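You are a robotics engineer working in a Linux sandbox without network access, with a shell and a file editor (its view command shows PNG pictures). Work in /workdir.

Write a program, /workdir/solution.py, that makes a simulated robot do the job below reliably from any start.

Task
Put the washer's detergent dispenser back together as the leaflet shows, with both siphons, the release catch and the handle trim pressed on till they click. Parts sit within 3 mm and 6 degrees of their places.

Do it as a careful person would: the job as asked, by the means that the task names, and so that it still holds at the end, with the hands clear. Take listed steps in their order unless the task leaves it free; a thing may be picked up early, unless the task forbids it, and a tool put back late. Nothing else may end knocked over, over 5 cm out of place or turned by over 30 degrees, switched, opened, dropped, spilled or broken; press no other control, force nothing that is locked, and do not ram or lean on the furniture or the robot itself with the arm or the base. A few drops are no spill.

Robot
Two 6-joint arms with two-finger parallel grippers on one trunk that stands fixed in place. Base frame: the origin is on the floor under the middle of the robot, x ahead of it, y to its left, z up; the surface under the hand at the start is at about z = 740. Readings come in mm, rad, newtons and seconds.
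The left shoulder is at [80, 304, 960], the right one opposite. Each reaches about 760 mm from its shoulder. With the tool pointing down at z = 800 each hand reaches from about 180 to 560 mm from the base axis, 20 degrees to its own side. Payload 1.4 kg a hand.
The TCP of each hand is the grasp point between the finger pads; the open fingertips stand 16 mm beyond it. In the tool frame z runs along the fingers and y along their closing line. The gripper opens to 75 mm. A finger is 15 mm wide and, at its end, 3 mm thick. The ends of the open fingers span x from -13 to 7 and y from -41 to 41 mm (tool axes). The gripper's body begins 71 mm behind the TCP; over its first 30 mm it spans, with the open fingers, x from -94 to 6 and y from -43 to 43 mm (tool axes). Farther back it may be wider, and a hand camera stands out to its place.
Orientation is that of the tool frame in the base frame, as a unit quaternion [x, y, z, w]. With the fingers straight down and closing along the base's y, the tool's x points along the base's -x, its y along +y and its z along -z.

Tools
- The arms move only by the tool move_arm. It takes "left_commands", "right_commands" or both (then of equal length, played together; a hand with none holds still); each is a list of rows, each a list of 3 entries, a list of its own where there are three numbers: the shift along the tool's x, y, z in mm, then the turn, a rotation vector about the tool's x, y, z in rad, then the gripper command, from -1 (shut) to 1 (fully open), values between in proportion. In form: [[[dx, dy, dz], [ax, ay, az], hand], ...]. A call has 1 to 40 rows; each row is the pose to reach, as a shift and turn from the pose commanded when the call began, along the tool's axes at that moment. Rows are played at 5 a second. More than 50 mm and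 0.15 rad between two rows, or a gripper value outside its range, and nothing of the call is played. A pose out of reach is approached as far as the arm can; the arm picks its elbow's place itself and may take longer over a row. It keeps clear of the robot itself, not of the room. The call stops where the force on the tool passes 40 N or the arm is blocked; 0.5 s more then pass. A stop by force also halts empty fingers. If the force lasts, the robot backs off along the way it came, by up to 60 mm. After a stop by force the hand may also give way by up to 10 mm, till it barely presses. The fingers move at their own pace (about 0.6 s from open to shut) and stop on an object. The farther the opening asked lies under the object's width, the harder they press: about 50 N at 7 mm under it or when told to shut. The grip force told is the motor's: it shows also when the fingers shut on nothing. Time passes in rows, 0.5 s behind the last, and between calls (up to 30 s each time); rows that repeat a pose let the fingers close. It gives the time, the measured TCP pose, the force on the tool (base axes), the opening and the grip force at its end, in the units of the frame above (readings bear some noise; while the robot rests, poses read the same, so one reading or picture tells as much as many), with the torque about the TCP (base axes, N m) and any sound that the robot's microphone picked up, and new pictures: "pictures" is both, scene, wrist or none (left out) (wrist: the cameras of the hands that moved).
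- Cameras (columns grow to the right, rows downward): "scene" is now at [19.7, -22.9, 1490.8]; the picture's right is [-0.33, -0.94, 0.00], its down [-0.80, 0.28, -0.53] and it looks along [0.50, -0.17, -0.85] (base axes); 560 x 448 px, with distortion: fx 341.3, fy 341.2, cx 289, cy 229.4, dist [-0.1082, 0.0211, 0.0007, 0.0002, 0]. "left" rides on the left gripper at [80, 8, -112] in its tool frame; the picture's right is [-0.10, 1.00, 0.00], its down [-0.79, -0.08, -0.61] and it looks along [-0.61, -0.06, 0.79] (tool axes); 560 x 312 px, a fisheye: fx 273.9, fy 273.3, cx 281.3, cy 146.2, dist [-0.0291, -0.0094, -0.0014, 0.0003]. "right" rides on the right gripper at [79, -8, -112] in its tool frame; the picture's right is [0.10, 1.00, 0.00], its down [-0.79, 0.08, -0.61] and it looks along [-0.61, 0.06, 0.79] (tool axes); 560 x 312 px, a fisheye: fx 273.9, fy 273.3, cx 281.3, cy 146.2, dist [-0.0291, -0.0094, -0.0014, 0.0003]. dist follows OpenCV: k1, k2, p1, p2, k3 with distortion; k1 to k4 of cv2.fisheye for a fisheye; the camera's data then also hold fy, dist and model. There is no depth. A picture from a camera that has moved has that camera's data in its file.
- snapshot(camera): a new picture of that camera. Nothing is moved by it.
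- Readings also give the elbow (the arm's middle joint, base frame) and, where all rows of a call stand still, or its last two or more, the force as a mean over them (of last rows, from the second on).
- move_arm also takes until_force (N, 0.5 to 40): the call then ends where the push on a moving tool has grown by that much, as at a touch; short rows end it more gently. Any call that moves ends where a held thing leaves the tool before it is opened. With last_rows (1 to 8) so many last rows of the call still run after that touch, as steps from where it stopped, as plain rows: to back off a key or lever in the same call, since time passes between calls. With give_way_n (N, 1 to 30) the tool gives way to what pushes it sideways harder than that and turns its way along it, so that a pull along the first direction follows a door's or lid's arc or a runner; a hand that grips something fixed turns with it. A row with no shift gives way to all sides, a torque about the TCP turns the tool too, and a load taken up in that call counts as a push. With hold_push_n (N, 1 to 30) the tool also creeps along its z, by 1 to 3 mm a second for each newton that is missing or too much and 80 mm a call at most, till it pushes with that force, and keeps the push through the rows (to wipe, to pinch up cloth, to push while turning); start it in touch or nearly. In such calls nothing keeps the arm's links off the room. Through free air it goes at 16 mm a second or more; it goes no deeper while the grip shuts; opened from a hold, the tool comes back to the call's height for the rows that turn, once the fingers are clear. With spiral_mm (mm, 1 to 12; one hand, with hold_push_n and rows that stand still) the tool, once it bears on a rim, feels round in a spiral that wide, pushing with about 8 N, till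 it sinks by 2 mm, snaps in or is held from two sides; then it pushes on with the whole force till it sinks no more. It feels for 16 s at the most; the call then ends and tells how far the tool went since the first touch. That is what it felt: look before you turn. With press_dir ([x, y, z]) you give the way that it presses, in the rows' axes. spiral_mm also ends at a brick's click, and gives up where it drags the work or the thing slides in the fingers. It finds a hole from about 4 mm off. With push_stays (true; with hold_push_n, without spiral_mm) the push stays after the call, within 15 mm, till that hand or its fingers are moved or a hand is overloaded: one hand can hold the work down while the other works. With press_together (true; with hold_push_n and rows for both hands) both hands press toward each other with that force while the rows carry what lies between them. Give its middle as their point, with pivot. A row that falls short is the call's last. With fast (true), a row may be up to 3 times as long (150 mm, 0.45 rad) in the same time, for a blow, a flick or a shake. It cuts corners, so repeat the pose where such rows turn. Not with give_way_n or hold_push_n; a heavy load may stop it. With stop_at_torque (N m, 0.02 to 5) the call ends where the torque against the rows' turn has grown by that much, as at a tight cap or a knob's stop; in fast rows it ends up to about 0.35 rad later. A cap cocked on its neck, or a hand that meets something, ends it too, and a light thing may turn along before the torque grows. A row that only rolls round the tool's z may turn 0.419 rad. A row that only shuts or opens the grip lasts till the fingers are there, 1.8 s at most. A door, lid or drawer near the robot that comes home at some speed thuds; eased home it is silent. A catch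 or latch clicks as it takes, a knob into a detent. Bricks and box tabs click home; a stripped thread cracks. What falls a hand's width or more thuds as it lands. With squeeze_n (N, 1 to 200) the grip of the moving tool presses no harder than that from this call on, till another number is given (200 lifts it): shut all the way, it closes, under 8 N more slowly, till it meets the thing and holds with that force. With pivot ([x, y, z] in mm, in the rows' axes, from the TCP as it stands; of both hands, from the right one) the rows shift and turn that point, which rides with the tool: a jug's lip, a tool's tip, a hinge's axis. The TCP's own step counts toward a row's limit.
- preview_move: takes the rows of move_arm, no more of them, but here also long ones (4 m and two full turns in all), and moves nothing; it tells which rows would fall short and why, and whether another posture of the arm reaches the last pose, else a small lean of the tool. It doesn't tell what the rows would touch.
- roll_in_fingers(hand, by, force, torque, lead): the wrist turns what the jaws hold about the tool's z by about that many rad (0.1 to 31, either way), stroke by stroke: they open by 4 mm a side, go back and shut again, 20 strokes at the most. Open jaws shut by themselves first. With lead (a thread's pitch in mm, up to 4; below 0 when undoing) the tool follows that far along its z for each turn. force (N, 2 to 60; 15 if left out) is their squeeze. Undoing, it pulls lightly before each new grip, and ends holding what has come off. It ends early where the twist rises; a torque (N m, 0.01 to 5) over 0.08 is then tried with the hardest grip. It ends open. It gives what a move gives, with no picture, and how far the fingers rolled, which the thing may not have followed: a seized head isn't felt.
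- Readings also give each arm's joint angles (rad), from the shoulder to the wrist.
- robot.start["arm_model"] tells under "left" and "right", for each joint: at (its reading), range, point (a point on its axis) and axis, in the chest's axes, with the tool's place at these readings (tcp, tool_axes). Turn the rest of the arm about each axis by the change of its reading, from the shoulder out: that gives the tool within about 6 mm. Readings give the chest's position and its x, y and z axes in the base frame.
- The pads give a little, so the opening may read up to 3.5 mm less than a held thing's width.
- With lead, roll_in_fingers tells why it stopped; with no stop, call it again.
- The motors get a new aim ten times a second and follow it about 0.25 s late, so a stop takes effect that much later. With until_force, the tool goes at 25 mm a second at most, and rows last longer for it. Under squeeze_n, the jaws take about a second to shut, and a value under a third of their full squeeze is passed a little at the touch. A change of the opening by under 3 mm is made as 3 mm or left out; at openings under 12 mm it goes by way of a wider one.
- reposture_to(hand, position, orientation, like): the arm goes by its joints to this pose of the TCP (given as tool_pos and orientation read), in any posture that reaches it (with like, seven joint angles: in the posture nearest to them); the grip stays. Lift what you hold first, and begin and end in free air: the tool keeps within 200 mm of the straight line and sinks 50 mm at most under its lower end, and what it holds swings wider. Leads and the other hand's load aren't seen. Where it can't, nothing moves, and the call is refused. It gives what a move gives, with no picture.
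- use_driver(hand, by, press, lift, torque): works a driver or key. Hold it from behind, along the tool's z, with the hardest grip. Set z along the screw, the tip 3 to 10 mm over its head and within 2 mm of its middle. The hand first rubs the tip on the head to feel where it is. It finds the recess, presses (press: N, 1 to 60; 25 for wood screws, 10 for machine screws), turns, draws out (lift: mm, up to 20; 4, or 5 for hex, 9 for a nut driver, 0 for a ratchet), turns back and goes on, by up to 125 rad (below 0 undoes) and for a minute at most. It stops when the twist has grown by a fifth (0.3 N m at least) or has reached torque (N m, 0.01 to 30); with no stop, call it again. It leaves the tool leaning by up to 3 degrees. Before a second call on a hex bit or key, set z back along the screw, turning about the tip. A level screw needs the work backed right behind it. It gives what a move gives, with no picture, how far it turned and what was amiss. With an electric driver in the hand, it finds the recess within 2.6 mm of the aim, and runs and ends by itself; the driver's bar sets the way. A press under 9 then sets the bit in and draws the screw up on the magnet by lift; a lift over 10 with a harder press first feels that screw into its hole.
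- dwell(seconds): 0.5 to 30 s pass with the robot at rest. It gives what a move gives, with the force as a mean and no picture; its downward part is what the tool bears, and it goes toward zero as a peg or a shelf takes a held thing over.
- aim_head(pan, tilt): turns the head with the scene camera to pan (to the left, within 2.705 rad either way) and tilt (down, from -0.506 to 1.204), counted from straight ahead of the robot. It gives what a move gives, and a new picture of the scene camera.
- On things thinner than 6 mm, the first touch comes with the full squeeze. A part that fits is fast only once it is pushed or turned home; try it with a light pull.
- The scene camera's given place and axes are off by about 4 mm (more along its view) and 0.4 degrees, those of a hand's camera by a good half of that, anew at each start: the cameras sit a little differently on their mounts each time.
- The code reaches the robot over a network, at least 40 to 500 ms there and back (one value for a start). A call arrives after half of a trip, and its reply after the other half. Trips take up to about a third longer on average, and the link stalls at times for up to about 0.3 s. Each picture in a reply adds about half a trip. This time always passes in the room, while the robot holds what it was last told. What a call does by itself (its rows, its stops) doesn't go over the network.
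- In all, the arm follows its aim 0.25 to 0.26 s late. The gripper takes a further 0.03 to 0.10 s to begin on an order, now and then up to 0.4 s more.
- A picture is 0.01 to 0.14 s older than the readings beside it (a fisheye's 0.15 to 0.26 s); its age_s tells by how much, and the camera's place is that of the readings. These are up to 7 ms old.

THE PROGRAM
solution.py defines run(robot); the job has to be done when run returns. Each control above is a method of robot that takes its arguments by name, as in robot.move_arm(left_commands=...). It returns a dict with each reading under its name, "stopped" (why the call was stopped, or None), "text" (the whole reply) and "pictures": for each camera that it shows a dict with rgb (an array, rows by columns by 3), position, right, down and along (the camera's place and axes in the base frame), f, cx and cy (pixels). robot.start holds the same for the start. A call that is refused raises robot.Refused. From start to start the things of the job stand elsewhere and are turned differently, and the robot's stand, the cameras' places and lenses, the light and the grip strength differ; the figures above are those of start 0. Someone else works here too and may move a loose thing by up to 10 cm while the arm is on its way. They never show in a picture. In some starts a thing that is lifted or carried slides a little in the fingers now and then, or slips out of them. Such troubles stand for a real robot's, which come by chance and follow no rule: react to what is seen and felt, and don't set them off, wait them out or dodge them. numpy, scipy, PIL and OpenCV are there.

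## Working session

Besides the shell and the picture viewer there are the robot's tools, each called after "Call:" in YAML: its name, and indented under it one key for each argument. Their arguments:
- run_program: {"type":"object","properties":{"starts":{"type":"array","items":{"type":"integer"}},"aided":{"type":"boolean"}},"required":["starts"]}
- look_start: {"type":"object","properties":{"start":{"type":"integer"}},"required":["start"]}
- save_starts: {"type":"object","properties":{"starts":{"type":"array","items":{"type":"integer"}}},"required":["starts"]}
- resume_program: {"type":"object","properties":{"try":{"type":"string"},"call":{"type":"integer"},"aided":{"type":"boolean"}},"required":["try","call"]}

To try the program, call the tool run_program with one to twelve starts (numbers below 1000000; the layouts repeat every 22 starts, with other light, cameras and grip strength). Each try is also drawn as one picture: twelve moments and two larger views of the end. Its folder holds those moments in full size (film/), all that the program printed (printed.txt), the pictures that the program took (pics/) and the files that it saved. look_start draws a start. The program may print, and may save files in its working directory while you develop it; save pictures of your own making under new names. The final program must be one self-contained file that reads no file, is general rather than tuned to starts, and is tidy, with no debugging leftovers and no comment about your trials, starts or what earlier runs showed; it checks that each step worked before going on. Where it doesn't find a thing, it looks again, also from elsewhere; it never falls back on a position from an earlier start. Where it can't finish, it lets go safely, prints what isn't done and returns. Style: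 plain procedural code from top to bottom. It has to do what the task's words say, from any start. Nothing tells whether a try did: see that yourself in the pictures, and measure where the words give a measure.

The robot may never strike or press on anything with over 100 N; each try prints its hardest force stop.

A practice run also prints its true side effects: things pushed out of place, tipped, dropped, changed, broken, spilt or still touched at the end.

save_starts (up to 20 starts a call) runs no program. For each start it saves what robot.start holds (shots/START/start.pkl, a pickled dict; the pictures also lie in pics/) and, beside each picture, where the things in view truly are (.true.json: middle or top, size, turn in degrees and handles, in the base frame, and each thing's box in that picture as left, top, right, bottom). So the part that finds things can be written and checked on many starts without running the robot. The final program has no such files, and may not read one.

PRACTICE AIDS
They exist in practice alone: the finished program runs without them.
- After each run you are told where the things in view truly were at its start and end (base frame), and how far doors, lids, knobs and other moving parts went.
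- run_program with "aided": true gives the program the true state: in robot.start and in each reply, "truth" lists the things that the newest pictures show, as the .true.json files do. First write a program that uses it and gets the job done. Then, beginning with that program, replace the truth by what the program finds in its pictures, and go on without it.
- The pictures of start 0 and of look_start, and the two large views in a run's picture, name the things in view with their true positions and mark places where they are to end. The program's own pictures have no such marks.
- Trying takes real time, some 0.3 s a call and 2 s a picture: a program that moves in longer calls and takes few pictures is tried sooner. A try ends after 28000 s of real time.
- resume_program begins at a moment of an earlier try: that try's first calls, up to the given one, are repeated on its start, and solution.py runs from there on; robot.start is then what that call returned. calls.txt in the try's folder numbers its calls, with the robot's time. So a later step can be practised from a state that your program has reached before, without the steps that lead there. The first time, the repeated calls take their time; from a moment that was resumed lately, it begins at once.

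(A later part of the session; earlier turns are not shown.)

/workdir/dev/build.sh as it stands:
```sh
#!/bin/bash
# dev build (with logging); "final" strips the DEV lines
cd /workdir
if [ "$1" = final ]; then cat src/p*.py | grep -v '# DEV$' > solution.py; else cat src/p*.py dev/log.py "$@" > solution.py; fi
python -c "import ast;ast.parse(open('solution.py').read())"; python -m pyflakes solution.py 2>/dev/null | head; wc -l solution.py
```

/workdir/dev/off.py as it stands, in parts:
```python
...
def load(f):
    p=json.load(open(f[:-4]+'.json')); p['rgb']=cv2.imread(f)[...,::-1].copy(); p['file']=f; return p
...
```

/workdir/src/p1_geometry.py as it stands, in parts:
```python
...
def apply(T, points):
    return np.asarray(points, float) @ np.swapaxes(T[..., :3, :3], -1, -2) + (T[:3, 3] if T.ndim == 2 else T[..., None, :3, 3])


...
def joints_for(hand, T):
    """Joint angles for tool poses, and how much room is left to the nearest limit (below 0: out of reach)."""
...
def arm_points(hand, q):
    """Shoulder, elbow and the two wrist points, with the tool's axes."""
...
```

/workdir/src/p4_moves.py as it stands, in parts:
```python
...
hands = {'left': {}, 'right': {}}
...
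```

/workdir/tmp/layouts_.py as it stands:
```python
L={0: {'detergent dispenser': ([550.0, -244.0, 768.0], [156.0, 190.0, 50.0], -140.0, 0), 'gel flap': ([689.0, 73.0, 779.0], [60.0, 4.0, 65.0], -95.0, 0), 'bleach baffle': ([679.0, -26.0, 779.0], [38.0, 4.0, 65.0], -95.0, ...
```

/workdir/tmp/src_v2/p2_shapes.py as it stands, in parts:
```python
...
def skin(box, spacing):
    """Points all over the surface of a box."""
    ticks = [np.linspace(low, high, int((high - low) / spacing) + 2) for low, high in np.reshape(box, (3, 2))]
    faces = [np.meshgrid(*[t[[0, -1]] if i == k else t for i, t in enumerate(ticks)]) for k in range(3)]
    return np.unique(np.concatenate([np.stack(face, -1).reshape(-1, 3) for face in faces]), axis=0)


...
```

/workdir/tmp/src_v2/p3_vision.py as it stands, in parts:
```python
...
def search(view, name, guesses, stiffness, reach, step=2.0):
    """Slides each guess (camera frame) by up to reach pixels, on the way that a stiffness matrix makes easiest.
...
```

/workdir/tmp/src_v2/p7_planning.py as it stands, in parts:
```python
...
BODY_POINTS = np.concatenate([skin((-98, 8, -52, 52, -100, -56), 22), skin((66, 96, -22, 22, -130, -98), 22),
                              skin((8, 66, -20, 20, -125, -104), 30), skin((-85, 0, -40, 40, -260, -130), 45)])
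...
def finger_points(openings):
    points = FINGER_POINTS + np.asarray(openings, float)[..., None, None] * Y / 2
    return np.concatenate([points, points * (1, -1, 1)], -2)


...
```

```bash
cd /workdir && cat src/p9*.py dev/log.py dev/view.py dev/resume.py dev/y3.py
```

```text
# ---------------------------------------------------------------- the job

THINGS = ['leaflet', 'dispenser', 'front panel', 'rest', 'gel flap', 'bleach baffle', 'softener cover', 'release catch',
          'blue siphon', 'green siphon', 'handle trim']


def carry_out(robot, move):
    """Picks a thing up and puts it down or in, as planned."""
    globals()['MOVE'] = move  # DEV
    hand, name = move['hand'], move['name']
    if not pick(robot, move):
        return
    if not move['home']:
        put_down(robot, hand, move['goal'], move['gap'])
    elif insert(robot, hand, move['goal'], move['gap']):
        sits_home(hand_view(robot, hand, {}), name, move['goal'])
        seated[name] = move['goal']
        place('dispenser', places['dispenser'])
        LOG('SEATED', name, 'clicked', hands[hand]['clicked'])  # DEV
    else:
        LOG('PUT BACK', name)  # DEV
        put_down(robot, hand, hands[hand]['origin'], move['opening'] - move['width'])


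def run(robot):
    wake(robot)
    survey(robot, THINGS)
    for _ in range(8):
        move, in_way = plan_dispenser()
        if move is None:
            break
        if in_way:
            move = plan_part(in_way[0], move['goal'], {'site': move['goal']}) if find(robot, in_way[0]) else None
        if move:
            carry_out(robot, move)
        if not in_way:
            find(robot, 'dispenser')
    for name in PARTS:
        for _ in range(6):
            move = plan_part(name, places['dispenser']) if find(robot, name) else None
            if move is None:
                break
            carry_out(robot, move)
            if name in seated:
                break
    for hand in hands:
        park(robot, hand)
    LOG('DONE', list(seated), 't=%.0f' % NOW[0])  # DEV
import pickle,time
np.set_printoptions(precision=1,suppress=True,linewidth=170)
def LOG(*a): print(*a,flush=True)
def fmt(T): e=to_step(T); return '%s%s'%(e[:3].round(1),(e[3:]/DEG).round(1))
def lean_of(T): return np.degrees(np.arccos(np.clip(-T[2,2],-1,1)))*(1 if T[2,0]<=0 else -1)
def describe(m):
    if m is None: return 'NO MOVE'
    n=m['name']; a=places[n]@m['pick']; g=(places['dispenser']@m['goal'] if m['home'] else m['goal']); b=g@m['held']
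    return '%s w%d+%d lean %d->%d skew %d roll %d->%d m %.2f %.2f to %s up %s yaw %d gap %d'%(m['hand'],m['width'],m['opening']-m['width'],lean_of(a),lean_of(b),np.degrees(np.linalg.norm(to_step(inv(m['pick'])@m['held'])[3:])),
        joints_for(m['hand'],a)[0][5]/DEG,joints_for(m['hand'],b)[0][5]/DEG,joints_for(m['hand'],a)[1],joints_for(m['hand'],b)[1],'SEAT' if m['home'] else g[:2,3].round(),g[2,:3].round(),np.degrees(np.arctan2(g[1,1],g[0,1])),m['gap'])
SHOTS=[]; TRUTH=[]; NOW=[0]
def SAID(hand,r):
    keep=[l for l in r['text'].split('\n') if l and not l.startswith(('left_','right_','chest','head pan','time:','left joints','right joints','Picture','picture'))]
    t=' | '.join(keep).replace('the force on the tool changed by as much as was asked; the commanded pose now lies on the row\'s line, as far along as the tool got','touch')
    if r['stopped'] or 'click' in t or 'heard' in t or 'reach' in t: print('   >>',t[:260],np.array(r[hand+'_force']),'t=%.0f'%r['time'],flush=True)
    NOW[0]=r['time']
    with open('calls.pkl','ab') as f: pickle.dump(dict(hand=hand,time=r['time'],aim=globals().get('SENT'),read=hands[hand]['read'],force=r[hand+'_force'],torque=r[hand+'_ft_torque'],width=hands[hand]['width'],load=hands[hand]['load']),f)
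    if r.get('truth'): TRUTH[:]=r['truth']
def SHOW(view,tag):
    import zlib,copy
    d={k:v for k,v in view.items() if k not in('maps','log','colour','screens','gripper')}
    d.update(tag=tag,places=places,truth=TRUTH,hands=hands,seated=seated,landmarks=landmarks,doubt=doubt,time=NOW[0],room=zlib.compress(pickle.dumps(room),1),move=globals().get('MOVE'))
    with open('views.pkl','ab') as f: pickle.dump(d,f)
    print('#%d'%len(SHOTS),end=' '); SHOTS.append(tag)
def restore(robot):
    import zlib,base64
    d=pickle.loads(zlib.decompress(base64.b64decode(STATE)))
    places.update(d['places']); seated.update(d['seated'])
    for h in hands: hands[h].update(d['hands'][h])
    landmarks.update(d['landmarks']); doubt[:]=d['doubt']; room.update(pickle.loads(zlib.decompress(d['room'])))
    note(robot.start); return d.get('move')
"""view.py RUN size cols idx[:name[+name]][r]...   r = raw (no overlay); name 'full' = whole picture"""
exec(open('/workdir/dev/off.py').read())
def views(run):
    out=[]; f=open(glob.glob('/workdir/runs/%s*/views.pkl'%run)[0],'rb')
    while True:
        try: out.append(pickle.load(f))
        except EOFError: return out
def revive(d):
    v=make_view(d); v['pose']=d['pose']; places.clear(); places.update(d['places']); seated.clear(); seated.update(d['seated'])
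    for h in hands: hands[h].update(d['hands'][h])
    if 'hand' in d: v['gripper']=gripper_screens(hands[d['hand']]['camera'],hands[d['hand']]['width'])
    return v
def named(k): return [n for n in SHAPE if k in n][0]
def show(v,names,size,label,raw=False,full=False,pad=14):
    px=[]
    for n in names:
        set_screens(v,n); px.append(outline(v,n,inv(v['pose'])@places[n])[1:4:2])
    c=project(v,apply(inv(v['pose'])@places[names[0]],SHAPE[names[0]]['corners'])); W=np.array(v['rgb'].shape[1::-1])
    lo=np.clip(c.min(0)-pad,0,W-20).astype(int); hi=np.clip(c.max(0)+pad,lo+20,W).astype(int)
    if full: lo,hi=np.array([0,0]),W
    sc=min(size/(hi-lo).max(),7)
    im=(255*(v['rgb'][lo[1]:hi[1],lo[0]:hi[0],::-1]/255.)**.65).astype(np.uint8); im=cv2.resize(im,None,fx=sc,fy=sc,interpolation=cv2.INTER_CUBIC)
    for p,b in px*(not raw):
        for u,k in zip(((p-lo+.5)*sc-.5).round().astype(int),b):
            if 0<=u[0]<im.shape[1] and 0<=u[1]<im.shape[0]: im[u[1],u[0]]=(0,255,255) if k else (255,255,0)
    if v['model']=='fisheye': im=im[::-1,::-1].copy()
    cv2.putText(im,label,(2,12),0,.45,(0,255,255),1); return im
if __name__=='__main__':
    V=views(sys.argv[1]); ims=[]
    for a in sys.argv[4:]:
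        idx,spec=a.split(':'); raw=spec.endswith('!'); spec=spec.rstrip('!'); full=spec.endswith('*'); pad=45 if spec.endswith('%') else 14; spec=spec.rstrip('*%')
        for i in idx.split(','):
            v=revive(V[int(i)]); ims.append(show(v,[named(k) for k in spec.split('+')],int(sys.argv[2]),'%s %s'%(i,v['tag']),raw,full,pad))
    cv2.imwrite('/workdir/tmp/v.png',tile(ims,int(sys.argv[3])))
"""resume.py RUN VIEW script.py : builds solution.py with the state of that view; prints the call to resume from"""
import os,zlib,base64,sys
A=sys.argv; __name__='x'; exec(open('/workdir/dev/view.py').read())
d=views(A[1])[int(A[2])]; st={k:d[k] for k in('places','seated','hands','landmarks','doubt','room','move') if k in d}
open('/workdir/tmp/state.py','w').write('STATE=%r\n'%base64.b64encode(zlib.compress(pickle.dumps(st))))
os.system('/workdir/dev/build.sh tmp/state.py '+A[3])
run=glob.glob('/workdir/runs/%s*'%A[1])[0]
if 'time' in d: print(run,min(((abs(float(l.split()[1])-d['time']),l.strip()) for l in open(run+'/calls.txt') if l[0].isdigit())))
def run(robot):
    wake(robot); hand = 'right'; out = []
    for h in hands: play(robot, h, arc(h, hands[h]['aim'], park_pose(h)))
    st = hands[hand]
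    for y in (-450, -250, 0, 100):
      for z in (700, 740, 790):
        for roll, lean in ((0, 0), (50, 0), (-50, 0), (100, 0), (-100, 0), (0, 15), (0, -15)):
            def at(x):
                sw = np.arctan2(y + 300, x - 60); return pose((x, y, z), turn(Z * sw) @ turn(-Y * lean * DEG) @ DOWN @ turn(Z * roll * DEG))
            path = line(st['aim'], shifted(at(400), Z * 150), 150, 0.5) + [at(x) for x in range(400, 149, -10)]
            n = len(path) - 26
            steps = [to_step(inv(st['aim']) @ T) for T in path]
            try: r = robot.preview_move(right_commands=[[s[:3].tolist(), s[3:].tolist(), 0.0] for s in steps])
            except robot.Refused as e: print('refused', e); continue
            out.append((y, z, roll, lean, n, path, r['text']))
    pickle.dump(out, open('prev.pkl', 'wb')); print(out[14][-1][:600])
```

```bash
cd /workdir && cat dev/off.py | head -40; python - <<'E'
import pickle,re
import numpy as np
out=pickle.load(open('runs/025_start3/prev.pkl','rb'))
print(len(out)); print(out[14][-1][:900]); print(out[60][-1][:900])
E
```

```text
import glob,json,pickle,time,sys
for _f in sorted(glob.glob('/workdir/src/p*.py')): exec(compile(open(_f).read(),_f,'exec'))
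exec(open('/workdir/dev/log.py').read())
np.set_printoptions(precision=2,suppress=True,linewidth=170)
def load(f):
    p=json.load(open(f[:-4]+'.json')); p['rgb']=cv2.imread(f)[...,::-1].copy(); p['file']=f; return p
def tile(ims,cols):
    H=max(i.shape[0] for i in ims); W=max(i.shape[1] for i in ims)
    ims=[np.pad(i,((0,H-i.shape[0]),(0,W-i.shape[1]),(0,0))) for i in ims]
    while len(ims)%cols: ims.append(np.zeros_like(ims[0]))
    return np.vstack([np.hstack(ims[i:i+cols]) for i in range(0,len(ims),cols)])
def overlay(view,items,size=330,label='',full=False):
    px=[outline(view,n,T)[1:4:2] for n,T in items]; allp=np.vstack([p[0] for p in px]+[np.zeros((0,2))])
    if len(allp)==0 or full: allp=np.array([[0,0],view['rgb'].shape[1::-1]])
    lo=np.maximum(allp.min(0)-12,0).astype(int); hi=np.minimum(allp.max(0)+12,view['rgb'].shape[1::-1]).astype(int)
    sc=min(size/(hi-lo).max(),6)
    im=(255*(view['rgb'][lo[1]:hi[1],lo[0]:hi[0],::-1]/255.)**.7).astype(np.uint8)
    im=cv2.resize(im,None,fx=sc,fy=sc,interpolation=cv2.INTER_CUBIC)
    for p,b in px:
        for u,k in zip(((p-lo+.5)*sc-.5).round().astype(int),b):
            if 0<=u[0]<im.shape[1] and 0<=u[1]<im.shape[0]: im[u[1],u[0]]=(0,255,255) if k else (255,255,0)
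    if view['model']=='fisheye': im=im[::-1,::-1].copy()
    cv2.putText(im,label,(2,11),0,.38,(0,255,255),1); return im
def ortho(p,Tc,o,a,b,ra,rb,sc=5,grid=10,gamma=.7):
    A=np.arange(ra[0],ra[1],1/sc); B=np.arange(rb[1],rb[0],-1/sc)
    P=np.array(o,float)+A[None,:,None]*np.array(a,float)+B[:,None,None]*np.array(b,float)
    uv=project(p,apply(Tc,P)).astype(np.float32)
    im=cv2.remap(p['rgb'][...,::-1].copy(),uv,None,cv2.INTER_CUBIC); im=(255*(im/255.)**gamma).astype(np.uint8)
    for x in np.arange(np.ceil(ra[0]/grid)*grid,ra[1],grid):
        U=int(round((x-ra[0])*sc)); cv2.putText(im,'%d'%x,(U-8,10),0,.35,(0,255,255),1)
        for y in np.arange(np.ceil(rb[0]/grid)*grid,rb[1],grid):
            V=int(round((rb[1]-y)*sc)); cv2.circle(im,(U,V),1,(0,255,255),-1); cv2.putText(im,'%d'%y,(0,V+4),0,.35,(0,255,255),1)
    return im
def true_pose(t):
    n=t['name'].replace('detergent ',''); R=turn(Z*t['yaw']*DEG)
    return pose(np.array(t['centre'])-R@SHAPE[n]['middle'],R)
84
every row is in reach
right hand would fall short: row 19, 20, 21, 22, 23, 24, 25, 26, 27, 28, 29, 30, 31 (row 19: the arm would meet the robot's body; short by 6.0 mm and 0.017 rad; no clear posture reaches the last pose from here)
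```

```bash
cd /workdir && cat > tmp/pv.py <<'E'
exec(open('dev/off.py').read())
import re
out=pickle.load(open('runs/025_start3/prev.pkl','rb'))
for h in hands: hands[h]['drift']=np.zeros(9)
for y,z,roll,lean,n,path,text in out:
    m=re.search(r'\(row (\d+): ([^;]*)',text)
    if not m: 
        T=path[-1]; P=apply(T,np.concatenate([finger_points(37),BODY_POINTS]))
        print(y,z,roll,lean,'ok all', 'min x below 893: %.0f'%P[P[:,2]<893,0].min()); continue
    k=int(m.group(1))-1
    T=path[k]; P=apply(T,np.concatenate([finger_points(37),BODY_POINTS])); q,mar=joints_for('right',T)
    pts,_=arm_points('right',q)
    print(y,z,roll,lean,'k-n',k-n,'x=%.0f'%T[0,3],m.group(2)[:40],'| minx<893: %.0f'%P[P[:,2]<893,0].min(),'minx all %.0f'%P[:,0].min(),'wrist',pts[-1].round(),pts[-2].round(),'mar %.2f'%mar)
E
python tmp/pv.py
```

```text
-450 700 0 0 k-n 15 x=250 the arm would meet the robot's body | minx<893: 161 minx all 161 wrist [ 285. -477.  866.] [ 285. -477.  940.] mar 0.76
-450 700 50 0 k-n 24 x=160 the arm would meet the robot's body | minx<893: 83 minx all 83 wrist [ 148. -492.  866.] [ 148. -492.  940.] mar 0.43
-450 700 -50 0 k-n 25 x=150 the arm would meet the robot's body | minx<893: 52 minx all 52 wrist [ 193. -457.  866.] [ 193. -457.  940.] mar 0.41
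-450 700 100 0 ok all min x below 893: 40
-450 700 -100 0 k-n 25 x=150 the arm would meet the robot's body | minx<893: 63 minx all 63 wrist [ 183. -421.  866.] [ 183. -421.  940.] mar 0.28
-450 700 0 15 k-n 13 x=270 the arm would meet the robot's body | minx<893: 154 minx all 154 wrist [ 270. -450.  872.] [ 254. -439.  944.] mar 0.55
-450 700 0 -15 k-n 18 x=220 the arm would meet the robot's body | minx<893: 156 minx all 156 wrist [ 282. -509.  849.] [ 296. -522.  921.] mar 0.94
-450 740 0 0 k-n 16 x=240 the arm would meet the robot's body | minx<893: 152 minx all 152 wrist [ 274. -478.  906.] [ 274. -478.  980.] mar 0.72
-450 740 50 0 k-n 22 x=180 the arm would meet the robot's body | minx<893: 110 minx all 110 wrist [ 171. -493.  906.] [ 171. -493.  980.] mar 0.48
-450 740 -50 0 k-n 24 x=160 the arm would meet the robot's body | minx<893: 62 minx all 62 wrist [ 204. -455.  906.] [ 204. -455.  980.] mar 0.43
-450 740 100 0 k-n 17 x=230 the arm would meet the robot's body | minx<893: 121 minx all 121 wrist [ 196. -477.  906.] [ 196. -477.  980.] mar 0.48
-450 740 -100 0 k-n 19 x=210 the arm would meet the robot's body | minx<893: 137 minx all 137 wrist [ 235. -414.  906.] [ 235. -414.  980.] mar 0.43
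-450 740 0 15 k-n 13 x=270 the arm would meet the robot's body | minx<893: 154 minx all 154 wrist [ 270. -450.  912.] [ 254. -439.  984.] mar 0.55
-450 740 0 -15 ok all min x below 893: 96
-450 790 0 0 ok all min x below 893: 82
-450 790 50 0 k-n 22 x=180 the arm would meet the robot's body | minx<893: 110 minx all 110 wrist [ 171. -493.  956.] [ 171. -493. 1030.] mar 0.53
-450 790 -50 0 k-n 24 x=160 the arm would meet the robot's body | minx<893: 62 minx all 62 wrist [ 204. -455.  956.] [ 204. -455. 1030.] mar 0.48
-450 790 100 0 k-n 17 x=230 the arm would meet the robot's body | minx<893: 121 minx all 121 wrist [ 196. -477.  956.] [ 196. -477. 1030.] mar 0.51
-450 790 -100 0 k-n 19 x=210 the arm would meet the robot's body | minx<893: 137 minx all 137 wrist [ 235. -414.  956.] [ 235. -414. 1030.] mar 0.47
-450 790 0 15 k-n 22 x=180 the arm would meet the robot's body | minx<893: 84 minx all 84 wrist [ 180. -450.  962.] [ 168. -435. 1034.] mar 0.34Traceback (most recent call last):
  File "/workdir/tmp/pv.py", line 13, in <module>
    print(y,z,roll,lean,'k-n',k-n,'x=%.0f'%T[0,3],m.group(2)[:40],'| minx<893: %.0f'%P[P[:,2]<893,0].min(),'minx all %.0f'%P[:,0].min(),'wrist',pts[-1].round(),pts[-2].round(),'mar %.2f'%mar)
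                                                                                     ~~~~~~~~~~~~~~~~~~~^^
    return umr_minimum(a, axis, None, out, keepdims, initial, where)
ValueError: zero-size array to reduction operation minimum which has no identity
```

```bash
cd /workdir && cat > tmp/pv.py <<'E'
exec(open('dev/off.py').read())
import re
out=pickle.load(open('runs/025_start3/prev.pkl','rb'))
for h in hands: hands[h]['drift']=np.zeros(9)
B=np.concatenate([finger_points(37),skin((-98, 8, -52, 52, -100, -56), 8), skin((66, 96, -22, 22, -130, -98), 8),
                              skin((8, 66, -20, 20, -125, -104), 8), skin((-85, 0, -40, 40, -260, -130), 8)])
def mx(P):
    s=(P[:,2]<893)&(np.abs(P[:,1])<406); return P[s,0].min() if s.any() else 999
for y,z,roll,lean,n,path,text in out:
    if y==-450: continue
    m=re.search(r'\(row (\d+): ([^;]*)',text)
    k=int(m.group(1))-1 if m else -1
    T=path[k]; P=apply(T,B); q,mar=joints_for('right',T)
    print(y,z,roll,lean,'x=%.0f'%T[0,3],m.group(2)[-14:] if m else 'ok','| %.0f'%mx(P),'all %.0f'%P[:,0].min(),'mar %.2f'%mar)
E
python tmp/pv.py
```

```text
-250 700 0 0 x=260 e robot's body | 162 all 162 mar 0.60
-250 700 50 0 x=250 e robot's body | 159 all 159 mar 0.50
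-250 700 -50 0 x=190 e robot's body | 138 all 138 mar 0.27
-250 700 100 0 x=190 e robot's body | 137 all 137 mar 0.14
-250 700 -100 0 x=210 e robot's body | 118 all 118 mar 0.21
-250 700 0 15 x=280 e robot's body | 152 all 152 mar 0.41
-250 700 0 -15 x=220 e robot's body | 149 all 149 mar 0.71
-250 740 0 0 x=250 e robot's body | 152 all 152 mar 0.56
-250 740 50 0 x=240 e robot's body | 148 all 148 mar 0.46
-250 740 -50 0 x=220 e robot's body | 163 all 163 mar 0.38
-250 740 100 0 x=220 e robot's body | 167 all 167 mar 0.25
-250 740 -100 0 x=250 e robot's body | 162 all 162 mar 0.36
-250 740 0 15 x=280 e robot's body | 152 all 152 mar 0.41
-250 740 0 -15 x=170 e robot's body | 100 all 100 mar 0.49
-250 790 0 0 x=190 e robot's body | 93 all 93 mar 0.37
-250 790 50 0 x=190 e robot's body | 95 all 95 mar 0.33
-250 790 -50 0 x=220 e robot's body | 163 all 163 mar 0.43
-250 790 100 0 x=220 e robot's body | 167 all 167 mar 0.31
-250 790 -100 0 x=250 e robot's body | 162 all 162 mar 0.41
-250 790 0 15 x=220 e robot's body | 93 all 93 mar 0.25
-250 790 0 -15 x=400  the shoulder) | 999 all 330 mar -0.07
0 700 0 0 x=200 e robot's body | 139 all 139 mar 1.09
0 700 50 0 x=260 e robot's body | 162 all 162 mar 1.05
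0 700 -50 0 x=210 e robot's body | 123 all 123 mar 1.12
0 700 100 0 x=240 e robot's body | 153 all 153 mar 0.44
0 700 -100 0 x=250 e robot's body | 140 all 140 mar 0.44
0 700 0 15 x=220 e robot's body | 141 all 141 mar 0.92
0 700 0 -15 x=400  the shoulder) | 375 all 335 mar -0.33
0 740 0 0 x=210 e robot's body | 147 all 147 mar 0.97
0 740 50 0 x=250 e robot's body | 152 all 152 mar 0.96
0 740 -50 0 x=240 e robot's body | 159 all 159 mar 0.97
0 740 100 0 x=240 e robot's body | 153 all 153 mar 0.44
0 740 -100 0 x=270 e robot's body | 159 all 159 mar 0.43
0 740 0 15 x=220 e robot's body | 141 all 141 mar 0.92
0 740 0 -15 x=400  the shoulder) | 377 all 335 mar -0.43
0 790 0 0 x=400  the shoulder) | 999 all 313 mar -0.16
0 790 50 0 x=400  the shoulder) | 999 all 302 mar -0.12
0 790 -50 0 x=400  the shoulder) | 999 all 346 mar -0.12
0 790 100 0 x=200 e robot's body | 109 all 109 mar 0.45
0 790 -100 0 x=270 e robot's body | 159 all 159 mar 0.43
0 790 0 15 x=220 e robot's body | 141 all 141 mar 0.96
0 790 0 -15 x=347  the shoulder) | 999 all 271 mar -0.05
100 700 0 0 x=400  the shoulder) | 364 all 321 mar -0.48
100 700 50 0 x=400  the shoulder) | 393 all 304 mar -0.34
100 700 -50 0 x=400  the shoulder) | 350 all 332 mar -0.34
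100 700 100 0 x=250 e robot's body | 159 all 159 mar 0.41
100 700 -100 0 x=250 e robot's body | 142 all 142 mar 0.41
100 700 0 15 x=200 e robot's body | 137 all 137 mar 1.16
100 700 0 -15 x=400  the shoulder) | 370 all 340 mar -1.03
100 740 0 0 x=400  the shoulder) | 375 all 321 mar -0.59
100 740 50 0 x=400  the shoulder) | 393 all 304 mar -0.45
100 740 -50 0 x=400  the shoulder) | 371 all 332 mar -0.45
100 740 100 0 x=400  the shoulder) | 375 all 322 mar -0.11
100 740 -100 0 x=400  the shoulder) | 371 all 289 mar -0.11
100 740 0 15 x=220 e robot's body | 153 all 153 mar 1.13
100 740 0 -15 x=347  the shoulder) | 999 all 273 mar -0.09
100 790 0 0 x=400  the shoulder) | 999 all 321 mar -0.75
100 790 50 0 x=400  the shoulder) | 999 all 304 mar -0.62
100 790 -50 0 x=400  the shoulder) | 999 all 332 mar -0.62
100 790 100 0 x=400  the shoulder) | 999 all 322 mar -0.29
100 790 -100 0 x=400  the shoulder) | 999 all 289 mar -0.29
100 790 0 15 x=400  the shoulder) | 999 all 301 mar -0.18
100 790 0 -15 x=347  the shoulder) | 999 all 273 mar -0.31
```

```bash
cd /workdir && cat dev/y1.py dev/y2.py; ls runs | tail -12; for r in runs/023* runs/024*; do echo == $r; cut -c1-200 $r/printed.txt | grep -v '^\.\.\.' | head -60; done
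```

```text
def jac(hand, q, point):
    T0 = tool_for(hand, q); out = []
    for n in np.eye(6) * 1e-5:
        T = tool_for(hand, q + n)
        out.append(np.r_[(apply(T, point) - apply(T0, point)) / 1e3, T0[:3, :3] @ to_step(inv(T0) @ T)[3:]] / 1e-5)
    return np.array(out).T
def run(robot):
    move = restore(robot); hand = move['hand']; st = hands[hand]; base = st['aim']; q0 = joints_for(hand, base)[0]
    rng = np.random.default_rng(0); D = []; TT = []
    for k in range(14):
        dq = jac(hand, q0, np.zeros(3))[:3].T @ (0, 0, -rng.uniform(4, 12)) / np.array([80, 80, 80, 20, 10, 10]) + rng.normal(0, 1, 6) * (0.01, 0.005, 0.005, 0.02, 0.02, 0.03)
        T = tool_for(hand, q0 + dq); r = play(robot, hand, line(st['aim'], T, 6) + [T] * 4)
        q = joints_for(hand, st['read'])[0]; tau = -jac(hand, q, np.zeros(3)).T @ np.r_[r[hand + '_force'], r[hand + '_ft_torque']]
        D.append(q0 + dq - q); TT.append(tau)
    D, TT = np.array(D), np.array(TT); K = []
    for j in range(6):
        c = np.polyfit(D[:, j], TT[:, j], 1); K.append(c[0]); print(j, 'K %.1f off %.2f rms %.3f range %.2f' % (c[0], c[1], np.std(TT[:, j] - np.polyval(c, D[:, j])), np.ptp(TT[:, j])))
    K = np.array(K); play(robot, hand, line(st['aim'], base, 6) + [base] * 2)
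    q1 = joints_for(hand, st['read'])[0]; z0 = st['read'][2, 3]; st['clicked'] = False
    for F in range(4, 37, 3):
        T = tool_for(hand, q1 + jac(hand, q1, inv(st['read'])[:3, :3] @ (0, 0, -10))[:3].T @ (0, 0, -F) / K)
        r = play(robot, hand, line(st['aim'], T, 4) + [T] * 2)
        print(F, np.array(r[hand + '_force']), r[hand + '_ft_torque'], '%.1f' % (st['read'][2, 3] - z0), fmt(inv(base) @ T))
        if st['clicked'] or r['stopped']: break
    play(robot, hand, line(st['aim'], base, 8) + [base]); lower(robot, hand, -5); let_go(robot, hand, 9)
    print('aim-read', fmt(inv(st['read']) @ st['aim']))
    st['aim'] = shifted(st['aim'], -Z * 30); play(robot, hand, [shifted(st['aim'], Z * 10)] * 3); print('desynced', fmt(inv(st['read']) @ st['aim']))
    T = shifted(st['read'], Z * 4)
    r = note(robot.reposture_to(hand=hand, position=T[:3, 3].tolist(), orientation=Rotation.from_matrix(T[:3, :3]).as_quat().tolist())); st['aim'] = T
    print(r['time'] - NOW[0], r['text'][-200:], 'resynced', fmt(inv(st['read']) @ st['aim']))
    park(robot, hand); print('parked', fmt(inv(st['read']) @ st['aim']))
def rose(radius, first, count):
    angles = first + np.arange(count) * (np.pi + np.pi / count)
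    ends = np.vstack([np.zeros(3), np.c_[np.cos(angles), np.sin(angles), 0 * angles] * radius, np.zeros(3)])
    return np.vstack([np.linspace(a, b, 5)[1:] for a, b in zip(ends, ends[1:])])
def run(robot):
    move = restore(robot); hand = move['hand']; st = hands[hand]; seat = move['goal']; entry = PARTS[move['name']][1]; st['clicked'] = False
    D = places['dispenser'][:3, :3]; foot = st['held'][:3, 3]
    def touch(off):
        come_again(robot, hand, tool_over(hand, seat, np.r_[off, entry + 4]))
        hov = st['aim']; h = off_seat(hand, seat); lower(robot, hand, h[2] - entry + 4); o = off_seat(hand, seat)
        return shifted(hov, -Z * (h[2] - o[2])), o
    c, o = touch((5, 5)); print('touch', o)
    for F in (2.0, 4.0):
        b = bearing(hand, c, F, foot); play(robot, hand, [b] * 3); print('F', F, off_seat(hand, seat))
        for R in (3, 6, 9):
            out = []
            for d in (X, -X, Y, -Y):
                T = shifted(b, D @ d * R); r = play(robot, hand, line(st['aim'], T, 3) + [T]); out.append(off_seat(hand, seat) - o * (1, 1, 0))
            print(' R', R, *out, np.array(r[hand + '_force']))
            if out[-1][2] < entry - 4: break
        play(robot, hand, [c] * 2); slide(robot, hand, shifted(tool(hand), Z * 16)); see_both(hand_view(robot, hand, {}), seat); c, o = touch((5, 5))
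    slide(robot, hand, shifted(tool(hand), Z * 16))
    for F in (2.0, 4.0):
      for off in ((2.5, 0), (-2.5, 0), (0, 2), (0, -3), (3, 2), (-4, -2)):
        see_both(hand_view(robot, hand, {}), seat)
        c, o = touch(off); b = bearing(hand, c, F, foot); out = [o]
        for R in (3, 5, 7, 9, 11):
            if out[-1][2] < entry - 4.5: break
            play(robot, hand, [b] + [shifted(b, s) for s in rose(R, R, 7)] + [b]); out.append(off_seat(hand, seat))
        print('TRIAL', F, off, 'IN' if out[-1][2] < entry - 4.5 else 'no', *out)
        play(robot, hand, [c] * 2); slide(robot, hand, shifted(tool(hand), Z * 18), 6)
        if st['clicked']: return
    for k in range(12): print('.' * 200)
017_start2
018_start2
019_start2
020_start2
021_start17
022_start16
022_start24
022_start3
022_start7
023_start3
024_start3
025_start3
== runs/023_start3
   >> heard: snap [-2.3  1.3 11.8] t=358
0 K 70.7 off -0.00 rms 0.195 range 1.07
1 K 68.6 off 0.52 rms 0.397 range 2.32
2 K 25.9 off 1.34 rms 0.482 range 1.77
3 K 6.1 off -0.16 rms 0.207 range 0.86
4 K 7.9 off 0.03 rms 0.088 range 0.64
5 K 8.2 off -0.00 rms 0.058 range 0.43
4 [-0.1  1.   5.6] [-0.12, -0.21, 0.0] -0.9 [ 4.9 -8.8  7.3][ 2.2 -0.  -0.6]
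7 [ 1.4  2.1 10.4] [-0.06, -0.49, -0.08] -1.5 [  9.6 -16.3  18.5][ 3.8  0.6 -0.6]
10 [ 1.3  2.1 15.5] [-0.16, -0.14, 0.01] -2.2 [ 14.5 -24.1  29.4][ 5.3  1.2 -0.7]
13 [ 2.3  0.8 19.7] [-0.19, -0.12, -0.06] -2.8 [ 19.7 -32.1  39.9][ 6.8  1.8 -0.7]
16 [ 1.8  1.7 23.9] [-0.17, -0.23, -0.07] -4.1 [ 25.1 -40.3  50.1][ 8.3  2.4 -0.8]
19 [ 0.5  0.6 27.3] [-0.13, -0.24, -0.05] -5.4 [ 30.8 -48.8  59.8][ 9.8  3.  -0.9]
22 [ 0.9  2.1 30. ] [-0.22, -0.12, 0.0] -9.7 [ 36.7 -57.5  69.2][11.3  3.6 -1.1]
25 [ 1.1  1.3 34. ] [-0.19, -0.32, -0.08] -10.4 [ 42.9 -66.5  78.1][12.9  4.3 -1.2]
   >> stops so far: 1 | stopped in row 4 (right hand): the arm was blocked (hand on something outside); the commanded pose is now the measured one [0.5 1.5 1. ] t=377
28 [0.5 1.5 1. ] [-0.03, -0.01, -0.04] 0.1 [ 49.1 -75.6  86.6][14.4  4.9 -1.4]
   >> right hand out of reach, approached as far as the arm can: row 1 (row 1: the arm can't take that pose from this posture; short by 0.0 mm and 0.052 rad) | stops so far: 1 [1.2 0.9 0.6] t=381
aim-read [-10.   11.2 -18.5][-0.1 -0.2  0.1]
desynced [-8.7 10.4 11.4][-0.2 -0.2  0.1]
0.8999999999999773 01, 1.588, 0.792]
right_elbow: [192.2, -163.0, 1161.8]
chest position: [0.1, 0.2, 959.9]
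chest axes: [[1.0, 0.0, 0.0], [0.0, 1.0, 0.0], [0.0, 0.0, 1.0]]
head pan, tilt: [-0.002, 0.979]
stops so far: 1 resynced [-1.   0.8 -4. ][-0.2 -0.3 -0.1]
parked [1.2 1.4 0.2][-0.3 -0.1  0. ]
== runs/024_start3
touch [ 5.   5.5 10.3]
F 2.0 [ 5.1  5.  10.3]
 R 3 [ 1.  -0.9 10.3] [-0.9  0.1 10.3] [-0.6  0.1 10.3] [ 0.7 -0.8 10.4] [0.7 1.5 5. ]
 R 6 [ 1.4 -1.1 10.5] [-1.2  0.5 10.7] [-1.   0.8 10.5] [ 0.9 -1.2 10.4] [0.5 1.3 3.9]
 R 9 [ 2.  -0.9 10.4] [-2.4  0.7 11.2] [-1.6  2.5 10.7] [ 0.3 -0.9 10.8] [0.9 2.1 3.7]
  ins 0.94 1.00 [ 2.5  4.1 18.2] [ 0.1  0.7 -0.3] hand 18.1 [-0.1  0.  -0.1][-0.  -0.1 -0. ]
#0 F 4.0 [6.6 5.8 9.9]
 R 3 [ 1.4 -1.4  9.8] [ 0.1 -0.4 10.1] [ 0.2 -0.5  9.9] [ 1.4 -1.5  9.6] [0.7 1.5 5.9]
 R 6 [ 2.  -1.9  9.8] [-0.5 -0.5 10.2] [-0.1 -0.3  9.8] [ 1.7 -2.1  9.9] [0.5 2.2 5.7]
 R 9 [ 2.2 -1.9  9.8] [-0.5 -0.3 10.3] [-0.3 -0.2 10. ] [ 1.8 -2.2 10.1] [0.7 1.6 5.8]
  ins 0.94 0.93 [ 5.2  3.3 17.3] [-0.3 -0.  -0.1] hand 18.1 [-0.1 -0.  -0.1][-0. -0. -0.]
#1   ins 0.94 1.00 [ 5.4  4.7 14.1] [-0.2 -0.1  0.3] hand 18.1 [-0.1 -0.  -0.1][-0.  -0.1 -0.1]
#2 TRIAL 2.0 (2.5, 0) no [ 5.6  3.3 10.2] [ 4.9  3.  10.2] [ 4.6  3.1 10.2] [ 3.5  2.  10. ] [ 5.3  2.2 10.1] [ 3.6  1.2 10.1]
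  ins 0.94 0.93 [ 3.3  0.8 21.7] [ 0.2  0.  -0.2] hand 18.1 [-0.1  0.1 -0.2][ 0.  -0.1 -0. ]
#3 TRIAL 2.0 (-2.5, 0) no [-1.2  2.3 10.2] [-1.1  1.8 10.2] [-0.6  1.8 10.1] [0.  0.9 9.8] [-1.1  4.  10.1] [-0.7  3.6 10.1]
  ins 0.93 0.95 [-3.6  0.2 19.8] [-0.1 -0.1 -0.1] hand 18.1 [-0.2  0.  -0.2][ 0.1 -0.1 -0. ]
#4 TRIAL 2.0 (0, 2) no [ 2.5  4.  10.2] [ 2.8  3.2 10.1] [ 2.2  3.6 10.1] [ 2.9  2.9 10. ] [ 2.4  4.  10.1] [ 3.8  3.7 10.2]
  ins 0.92 0.95 [ 1.2  1.2 19.1] [-0.1 -0.   0.1] hand 18.1 [-0.1  0.1 -0.1][-0.  -0.1 -0. ]
#5 TRIAL 2.0 (0, -3) IN [ 0.7 -2.   4.1]
  ins 0.98 0.90 [ 0.2 -1.3 13.9] [ 0.1 -0.2  0.1] hand 18.1 [-0.2 -0.1 -0.2][ 0.  -0.1 -0. ]
#6 TRIAL 2.0 (3, 2) IN [ 4.   3.5 10.3] [ 4.8  2.3 10.2] [ 3.9  2.6 10.3] [ 3.8  2.  10.2] [ 3.9  2.3 10. ] [3.9 2.4 2.2]
  ins 0.96 0.93 [-1.7 -3.4 22.1] [-0.1  0.3  1.3] hand 18.1 [-0.2 -0.1 -0.2][ 0.1 -0.1 -0. ]
#7 TRIAL 2.0 (-4, -2) IN [-1.1  0.4  7.8] [-1.9 -2.2  1.2]
  ins 0.95 0.87 [-0.9 -1.4 17.1] [-0.1 -0.4 -0.6] hand 18.1 [-0.2 -0.1 -0.2][ 0.1 -0.1 -0. ]
#8 TRIAL 4.0 (2.5, 0) no [ 4.1  2.2 10. ] [4.6 1.4 9.6] [4.1 1.6 9.6] [4.1 1.2 9.5] [4.  1.4 9.5] [4.2 2.3 9.6]
  ins 0.95 0.92 [ 1.8 -0.2 18.9] [-0.   0.2 -0.3] hand 18.1 [-0.2  0.1 -0.2][ 0.  -0.1 -0. ]
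#9 TRIAL 4.0 (-2.5, 0) no [-0.2  2.9 10.1] [-0.4  2.6  9.7] [0.1 2.6 9.8] [0.1 2.3 9.7] [0.4 2.1 9.7] [0.2 3.7 9.9]
  ins 0.94 0.93 [-2.5  0.2 18.9] [ 0.  -0.  -0.1] hand 18.1 [-0.2  0.1 -0.2][ 0.1 -0.1 -0. ]
#10 TRIAL 4.0 (0, 2) no [ 1.8  4.7 10. ] [1.7 4.2 9.7] [1.5 4.3 9.7] [1.5 4.  9.8] [1.2 4.1 9.9] [1.6 3.8 9.8]
  ins 0.94 1.00 [ 0.1  2.5 20.5] [0.5 0.  0.1] hand 18.1 [-0.2  0.  -0.1][-0.  -0.1 -0. ]
#11 TRIAL 4.0 (0, -3) IN [ 0.6 -1.   4.1]
  ins 0.98 0.88 [-0.6 -1.8 13. ] [-0.4  0.1  0.2] hand 18.1 [-0.2  0.  -0.2][ 0.  -0.1 -0. ]
#12 TRIAL 4.0 (3, 2) no [ 4.7  2.9 10.2] [ 4.9  2.2 10.1] [ 4.7  2.4 10.1] [ 4.8  1.9 10. ] [ 4.5  2.  10. ] [4.5 2.9 9.7]
  ins 0.94 1.00 [ 3.1  0.5 19.1] [-0.1  0.1 -0.3] hand 18.1 [-0.2  0.  -0.1][ 0.  -0.1 -0. ]
#13 TRIAL 4.0 (-4, -2) IN [-2.4  0.7  9.4] [-2.2 -0.1  9. ] [-2.  -0.1  9.2] [-1.5 -0.5  8.9] [-3.  -4.   0.9]
```

```bash
cd /workdir && cat tmp/layouts_.py | cut -c1-330 | head -30; cat tmp/p1.py; cat tmp/g9.py
```

```text
L={0: {'detergent dispenser': ([550.0, -244.0, 768.0], [156.0, 190.0, 50.0], -140.0, 0), 'gel flap': ([689.0, 73.0, 779.0], [60.0, 4.0, 65.0], -95.0, 0), 'bleach baffle': ([679.0, -26.0, 779.0], [38.0, 4.0, 65.0], -95.0, 0), 'softener cover': ([267.0, -254.0, 753.0], [49.0, 90.0, 26.0], -50.0, 0), 'front panel': ([414.0, -39.0, 
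exec(open('/workdir/dev/off.py').read())
from layouts_ import L
TN={'dispenser':'detergent dispenser','rest':'slotted rest'}
for h in hands: hands[h]['drift']=np.zeros(9)
def setup(k):
    P,R=pickle.load(open('tmp/room%d.pkl'%k,'rb')); places.clear(); places.update(P); room.update(R); seated.clear()
    for n in ['rest','dispenser']+list(PARTS):
        t=L[k].get(TN.get(n,n))
        if t and 'siph' not in n: places[n]=resting(n,Z,t[2]*DEG,t[0])
        elif t: places[n]=resting(n,X,(t[2]+90)*DEG,t[0])
def simulate():
    n=0
    for _ in range(8):
        move,blk=plan_dispenser()
        if move is None: break
        if blk: move=plan_part(blk[0],move['goal'],{'dispenser2':move['goal']}) if False else plan_part(blk[0],move['goal'],{'site':move['goal']})
        if move is None: return 'STUCK'
        places[move['name']]=move['goal']; n+=1
    for name in PARTS:
        for _ in range(5):
            m=plan_part(name,places['dispenser'])
            if m is None: break
            n+=1; places[name]=places['dispenser']@m['goal'] if m['home'] else m['goal']
            if m['home']: break
        if m is None or not m['home']: n+=100
        seated[name]=seats_of(name)[0]
    return n
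if __name__=='__main__':
  for k in map(int,sys.argv[1:]):
    setup(k); t=time.time(); print('== layout',k); print('moves',simulate(),'%.0fs'%(time.time()-t))
__name__='x'; exec(open('/workdir/tmp/p1.py').read())
for k in (0,17,18):
    setup(k); print(k,{n:(middle_of(n)[:2].round().tolist(),round(np.degrees(np.arctan2(T[1,0],T[0,0])))) for n,T in places.items()})
    for n in PLATES:
        maps=obstacles({m:places[m] for m in ('rest',*PLATES) if m!=n}); g=grasps_of(n); T=places[n]@g['tool']
        for h in hands:
            q,m=joints_for(h,T); m=np.minimum(m,joints_for(h,shifted(T,Z*25))[1])
            body=headroom(apply(T,BODY_POINTS),maps[1]); ok=(body>3)
            for w in (4,22):
                c=np.where(ok&(g['width']==w),m,-9); b=c.argmax()
                if c[b]>-.3: print('  ',n,h,'w',w,'margin %.2f'%c[b],'lean %d'%lean_of(T[b]),'body %d'%body[b],(q[b]/DEG).round(), 'depth',(inv(g['tool'][b])@np.r_[g['point'][b],1])[2])
```

```bash
cd /workdir && PYTHONPATH=tmp python tmp/g9.py; PYTHONPATH=tmp python - <<'E'
from layouts_ import L
for k in sorted(L):
    t=L[k]; print(k,*['%s(%d,%d,%d)'%(n.split()[-1][:4],*t[n][0][:2],t[n][2]) for n in ('slotted rest','gel flap','bleach baffle') if n in t])
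E
ls shots | head -50; ls tmp/*.pkl | head -40
```

```text
0 flap(689,73,-95) baff(679,-26,-95)
1 rest(573,340,-81) flap(526,383,-81) baff(541,284,-81)
2 flap(455,29,-84) baff(466,-71,-84)
3 rest(513,196,-103) flap(485,254,-103) baff(462,156,-103)
4 rest(480,233,-82) flap(433,278,-82) baff(447,178,-82)
5 rest(450,401,-101) flap(420,458,-101) baff(401,360,-101)
6 flap(483,100,-95) baff(475,0,-95)
7 rest(562,368,-104) flap(535,426,-104) baff(512,329,-104)
8 rest(438,305,-119) flap(427,368,-119) baff(378,281,-119)
9 rest(523,135,-79) flap(474,176,-79) baff(494,78,-79)
10 rest(410,318,-85) flap(366,364,-85) baff(375,264,-85)
11 rest(548,357,-81) flap(501,400,-81) baff(516,302,-81)
12 rest(433,489,-85) flap(389,535,-85) baff(398,435,-85)
13 rest(551,272,-106) flap(527,332,-106) baff(499,236,-106)
14 rest(533,506,-124) flap(528,570,-124) baff(472,487,-124)
15 rest(498,299,-112) flap(480,361,-112) baff(442,268,-112)
16 flap(511,278,-85) baff(519,178,-85)
17 flap(763,135,-133) baff(695,62,-133)
18 flap(732,12,-132) baff(666,-63,-132)
19 rest(467,352,-105) flap(441,411,-105) baff(415,314,-105)
20 rest(354,220,-124) flap(349,283,-124) baff(293,200,-124)
21 rest(476,548,-91) flap(437,598,-91) baff(435,499,-91)
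0
1
10
11
12
13
14
15
16
17
18
19
2
20
21
22
23
3
4
5
6
7
8
9
tmp/fit_011_start12.pkl
tmp/fit_011_start2.pkl
tmp/keep.pkl
tmp/poses1.pkl
tmp/poses2.pkl
tmp/room0.pkl
tmp/room1.pkl
tmp/room10.pkl
tmp/room11.pkl
tmp/room12.pkl
tmp/room13.pkl
tmp/room14.pkl
tmp/room15.pkl
tmp/room16.pkl
tmp/room17.pkl
tmp/room18.pkl
tmp/room19.pkl
tmp/room2.pkl
tmp/room20.pkl
tmp/room21.pkl
tmp/room3.pkl
tmp/room4.pkl
tmp/room5.pkl
tmp/room6.pkl
tmp/room7.pkl
tmp/room8.pkl
tmp/room9.pklTraceback (most recent call last):
  File "/workdir/tmp/g9.py", line 1, in <module>
    __name__='x'; exec(open('/workdir/tmp/p1.py').read())
                  ~~~~^^^^^^^^^^^^^^^^^^^^^^^^^^^^^^^^^^^
  File "<string>", line 1, in <module>
  File "<string>", line 2, in <module>
  File "/workdir/src/p1_geometry.py", line 6, in <module>
    import cv2
ModuleNotFoundError: No module named 'cv2'
```

```bash
cd /workdir && python tmp/g9.py | cut -c1-420
```

```text
0 {'leaflet': ([725.0, -408.0], -133), 'dispenser': ([550.0, -244.0], -140), 'front panel': ([414.0, -39.0], -84), 'rest': ([731.0, 21.0], -96), 'gel flap': ([689.0, 73.0], -95), 'bleach baffle': ([679.0, -26.0], -95), 'softener cover': ([267.0, -254.0], -50), 'release catch': ([352.0, -275.0], -170), 'blue siphon': ([322.0, -203.0], 41), 'green siphon': ([482.0, -485.0], 147), 'handle trim': ([371.0, -366.0], 52)}
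   gel flap left w 22 margin 0.83 lean 70 body 10 [ 24.  62.  80. -30. 108.   7.] depth 14.000000000000007
   gel flap right w 22 margin -0.11 lean 70 body 10 [ 39.  88.  22.   7. 131.  18.] depth 14.000000000000007
   bleach baffle left w 22 margin 0.43 lean 70 body 10 [ 34.  70.  61. -19. 117.  11.] depth 14.000000000000007
   bleach baffle right w 22 margin 0.56 lean 70 body 10 [ 32.  67.  68. -20. 124.  14.] depth 14.000000000000007
17 {'leaflet': ([880.0, -235.0], -148), 'dispenser': ([622.0, -127.0], -135), 'front panel': ([552.0, 166.0], 8), 'rest': ([757.0, 69.0], -133), 'gel flap': ([763.0, 135.0], -133), 'bleach baffle': ([695.0, 62.0], -133), 'softener cover': ([279.0, -374.0], -45), 'release catch': ([283.0, -290.0], -31), 'blue siphon': ([519.0, -378.0], -135), 'green siphon': ([494.0, -279.0], 177), 'handle trim': ([424.0, 6.0], 13)}
   gel flap left w 22 margin 0.10 lean 70 body 10 [  6.  82.  36.  -3.  55. -15.] depth 14.000000000000007
   bleach baffle left w 22 margin 0.65 lean 70 body 10 [ 14.  65.  72. -24.  63. -11.] depth 14.000000000000007
   bleach baffle right w 4 margin 0.19 lean 69 body 11 [ 25.  78.  45. -11.  70.  -8.] depth 14.000000000000007
18 {'leaflet': ([695.0, -401.0], -147), 'dispenser': ([450.0, 8.0], -131), 'front panel': ([623.0, 118.0], -79), 'rest': ([732.0, -55.0], -132), 'gel flap': ([732.0, 12.0], -132), 'bleach baffle': ([666.0, -63.0], -132), 'softener cover': ([203.0, -208.0], -50), 'release catch': ([350.0, -420.0], 41), 'blue siphon': ([317.0, -96.0], -81), 'green siphon': ([390.0, -332.0], -171), 'handle trim': ([308.0, -234.0], -128)
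   gel flap left w 22 margin 0.17 lean 70 body 10 [ 18.  79.  43. -10.  68.  -9.] depth 14.000000000000007
   gel flap right w 4 margin -0.23 lean 59 body 11 [ 20.  85.  22.  17.  66. -15.] depth 14.0
   bleach baffle left w 22 margin 0.49 lean 70 body 10 [ 28.  69.  64. -23.  77.  -5.] depth 14.000000000000007
   bleach baffle right w 4 margin 0.86 lean 69 body 11 [ 14.  61.  81. -28.  58. -13.] depth 14.000000000000007
   bleach baffle right w 22 margin -0.23 lean 70 body 10 [ 35.  85.  22.  41. 156.  55.] depth 14.000000000000007
```

Call:
look_start:
  start: 17

```text
time: 0.0
left_tool_pos: [273.1, 443.7, 966.9]
left_orientation: [0.0, 1.0, 0.009, -0.003]
left_force: [0.2, 1.0, -0.3]
left_ft_torque: [0.0, 0.0, 0.01]
left_gripper_width: 75.0
left_grasp_force: 0.1
left_joint angles: [-0.499, 0.084, 0.0, 1.791, 1.264, 1.59, -0.497]
left_elbow: [97.2, 320.0, 1223.0]
right_tool_pos: [303.9, -137.2, 969.7]
right_orientation: [0.0, 1.0, 0.004, 0.0]
right_force: [0.1, -0.6, 0.0]
right_ft_torque: [-0.01, 0.03, 0.0]
right_gripper_width: 75.0
right_grasp_force: 0.0
right_joint angles: [0.511, 0.22, 0.0, 1.621, 1.295, 1.564, 0.511]
right_elbow: [128.1, -262.0, 1218.0]
chest position: [-0.1, -0.2, 960.0]
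chest axes: [[1.0, 0.0002, 0.0], [-0.0002, 1.0, 0.0], [0.0, 0.0, 1.0]]
head pan, tilt: [-0.061, 1.038]
pictures: runs/026_start17/pics/000_scene.png, runs/026_start17/pics/000_right.png, runs/026_start17/pics/000_left.png
```

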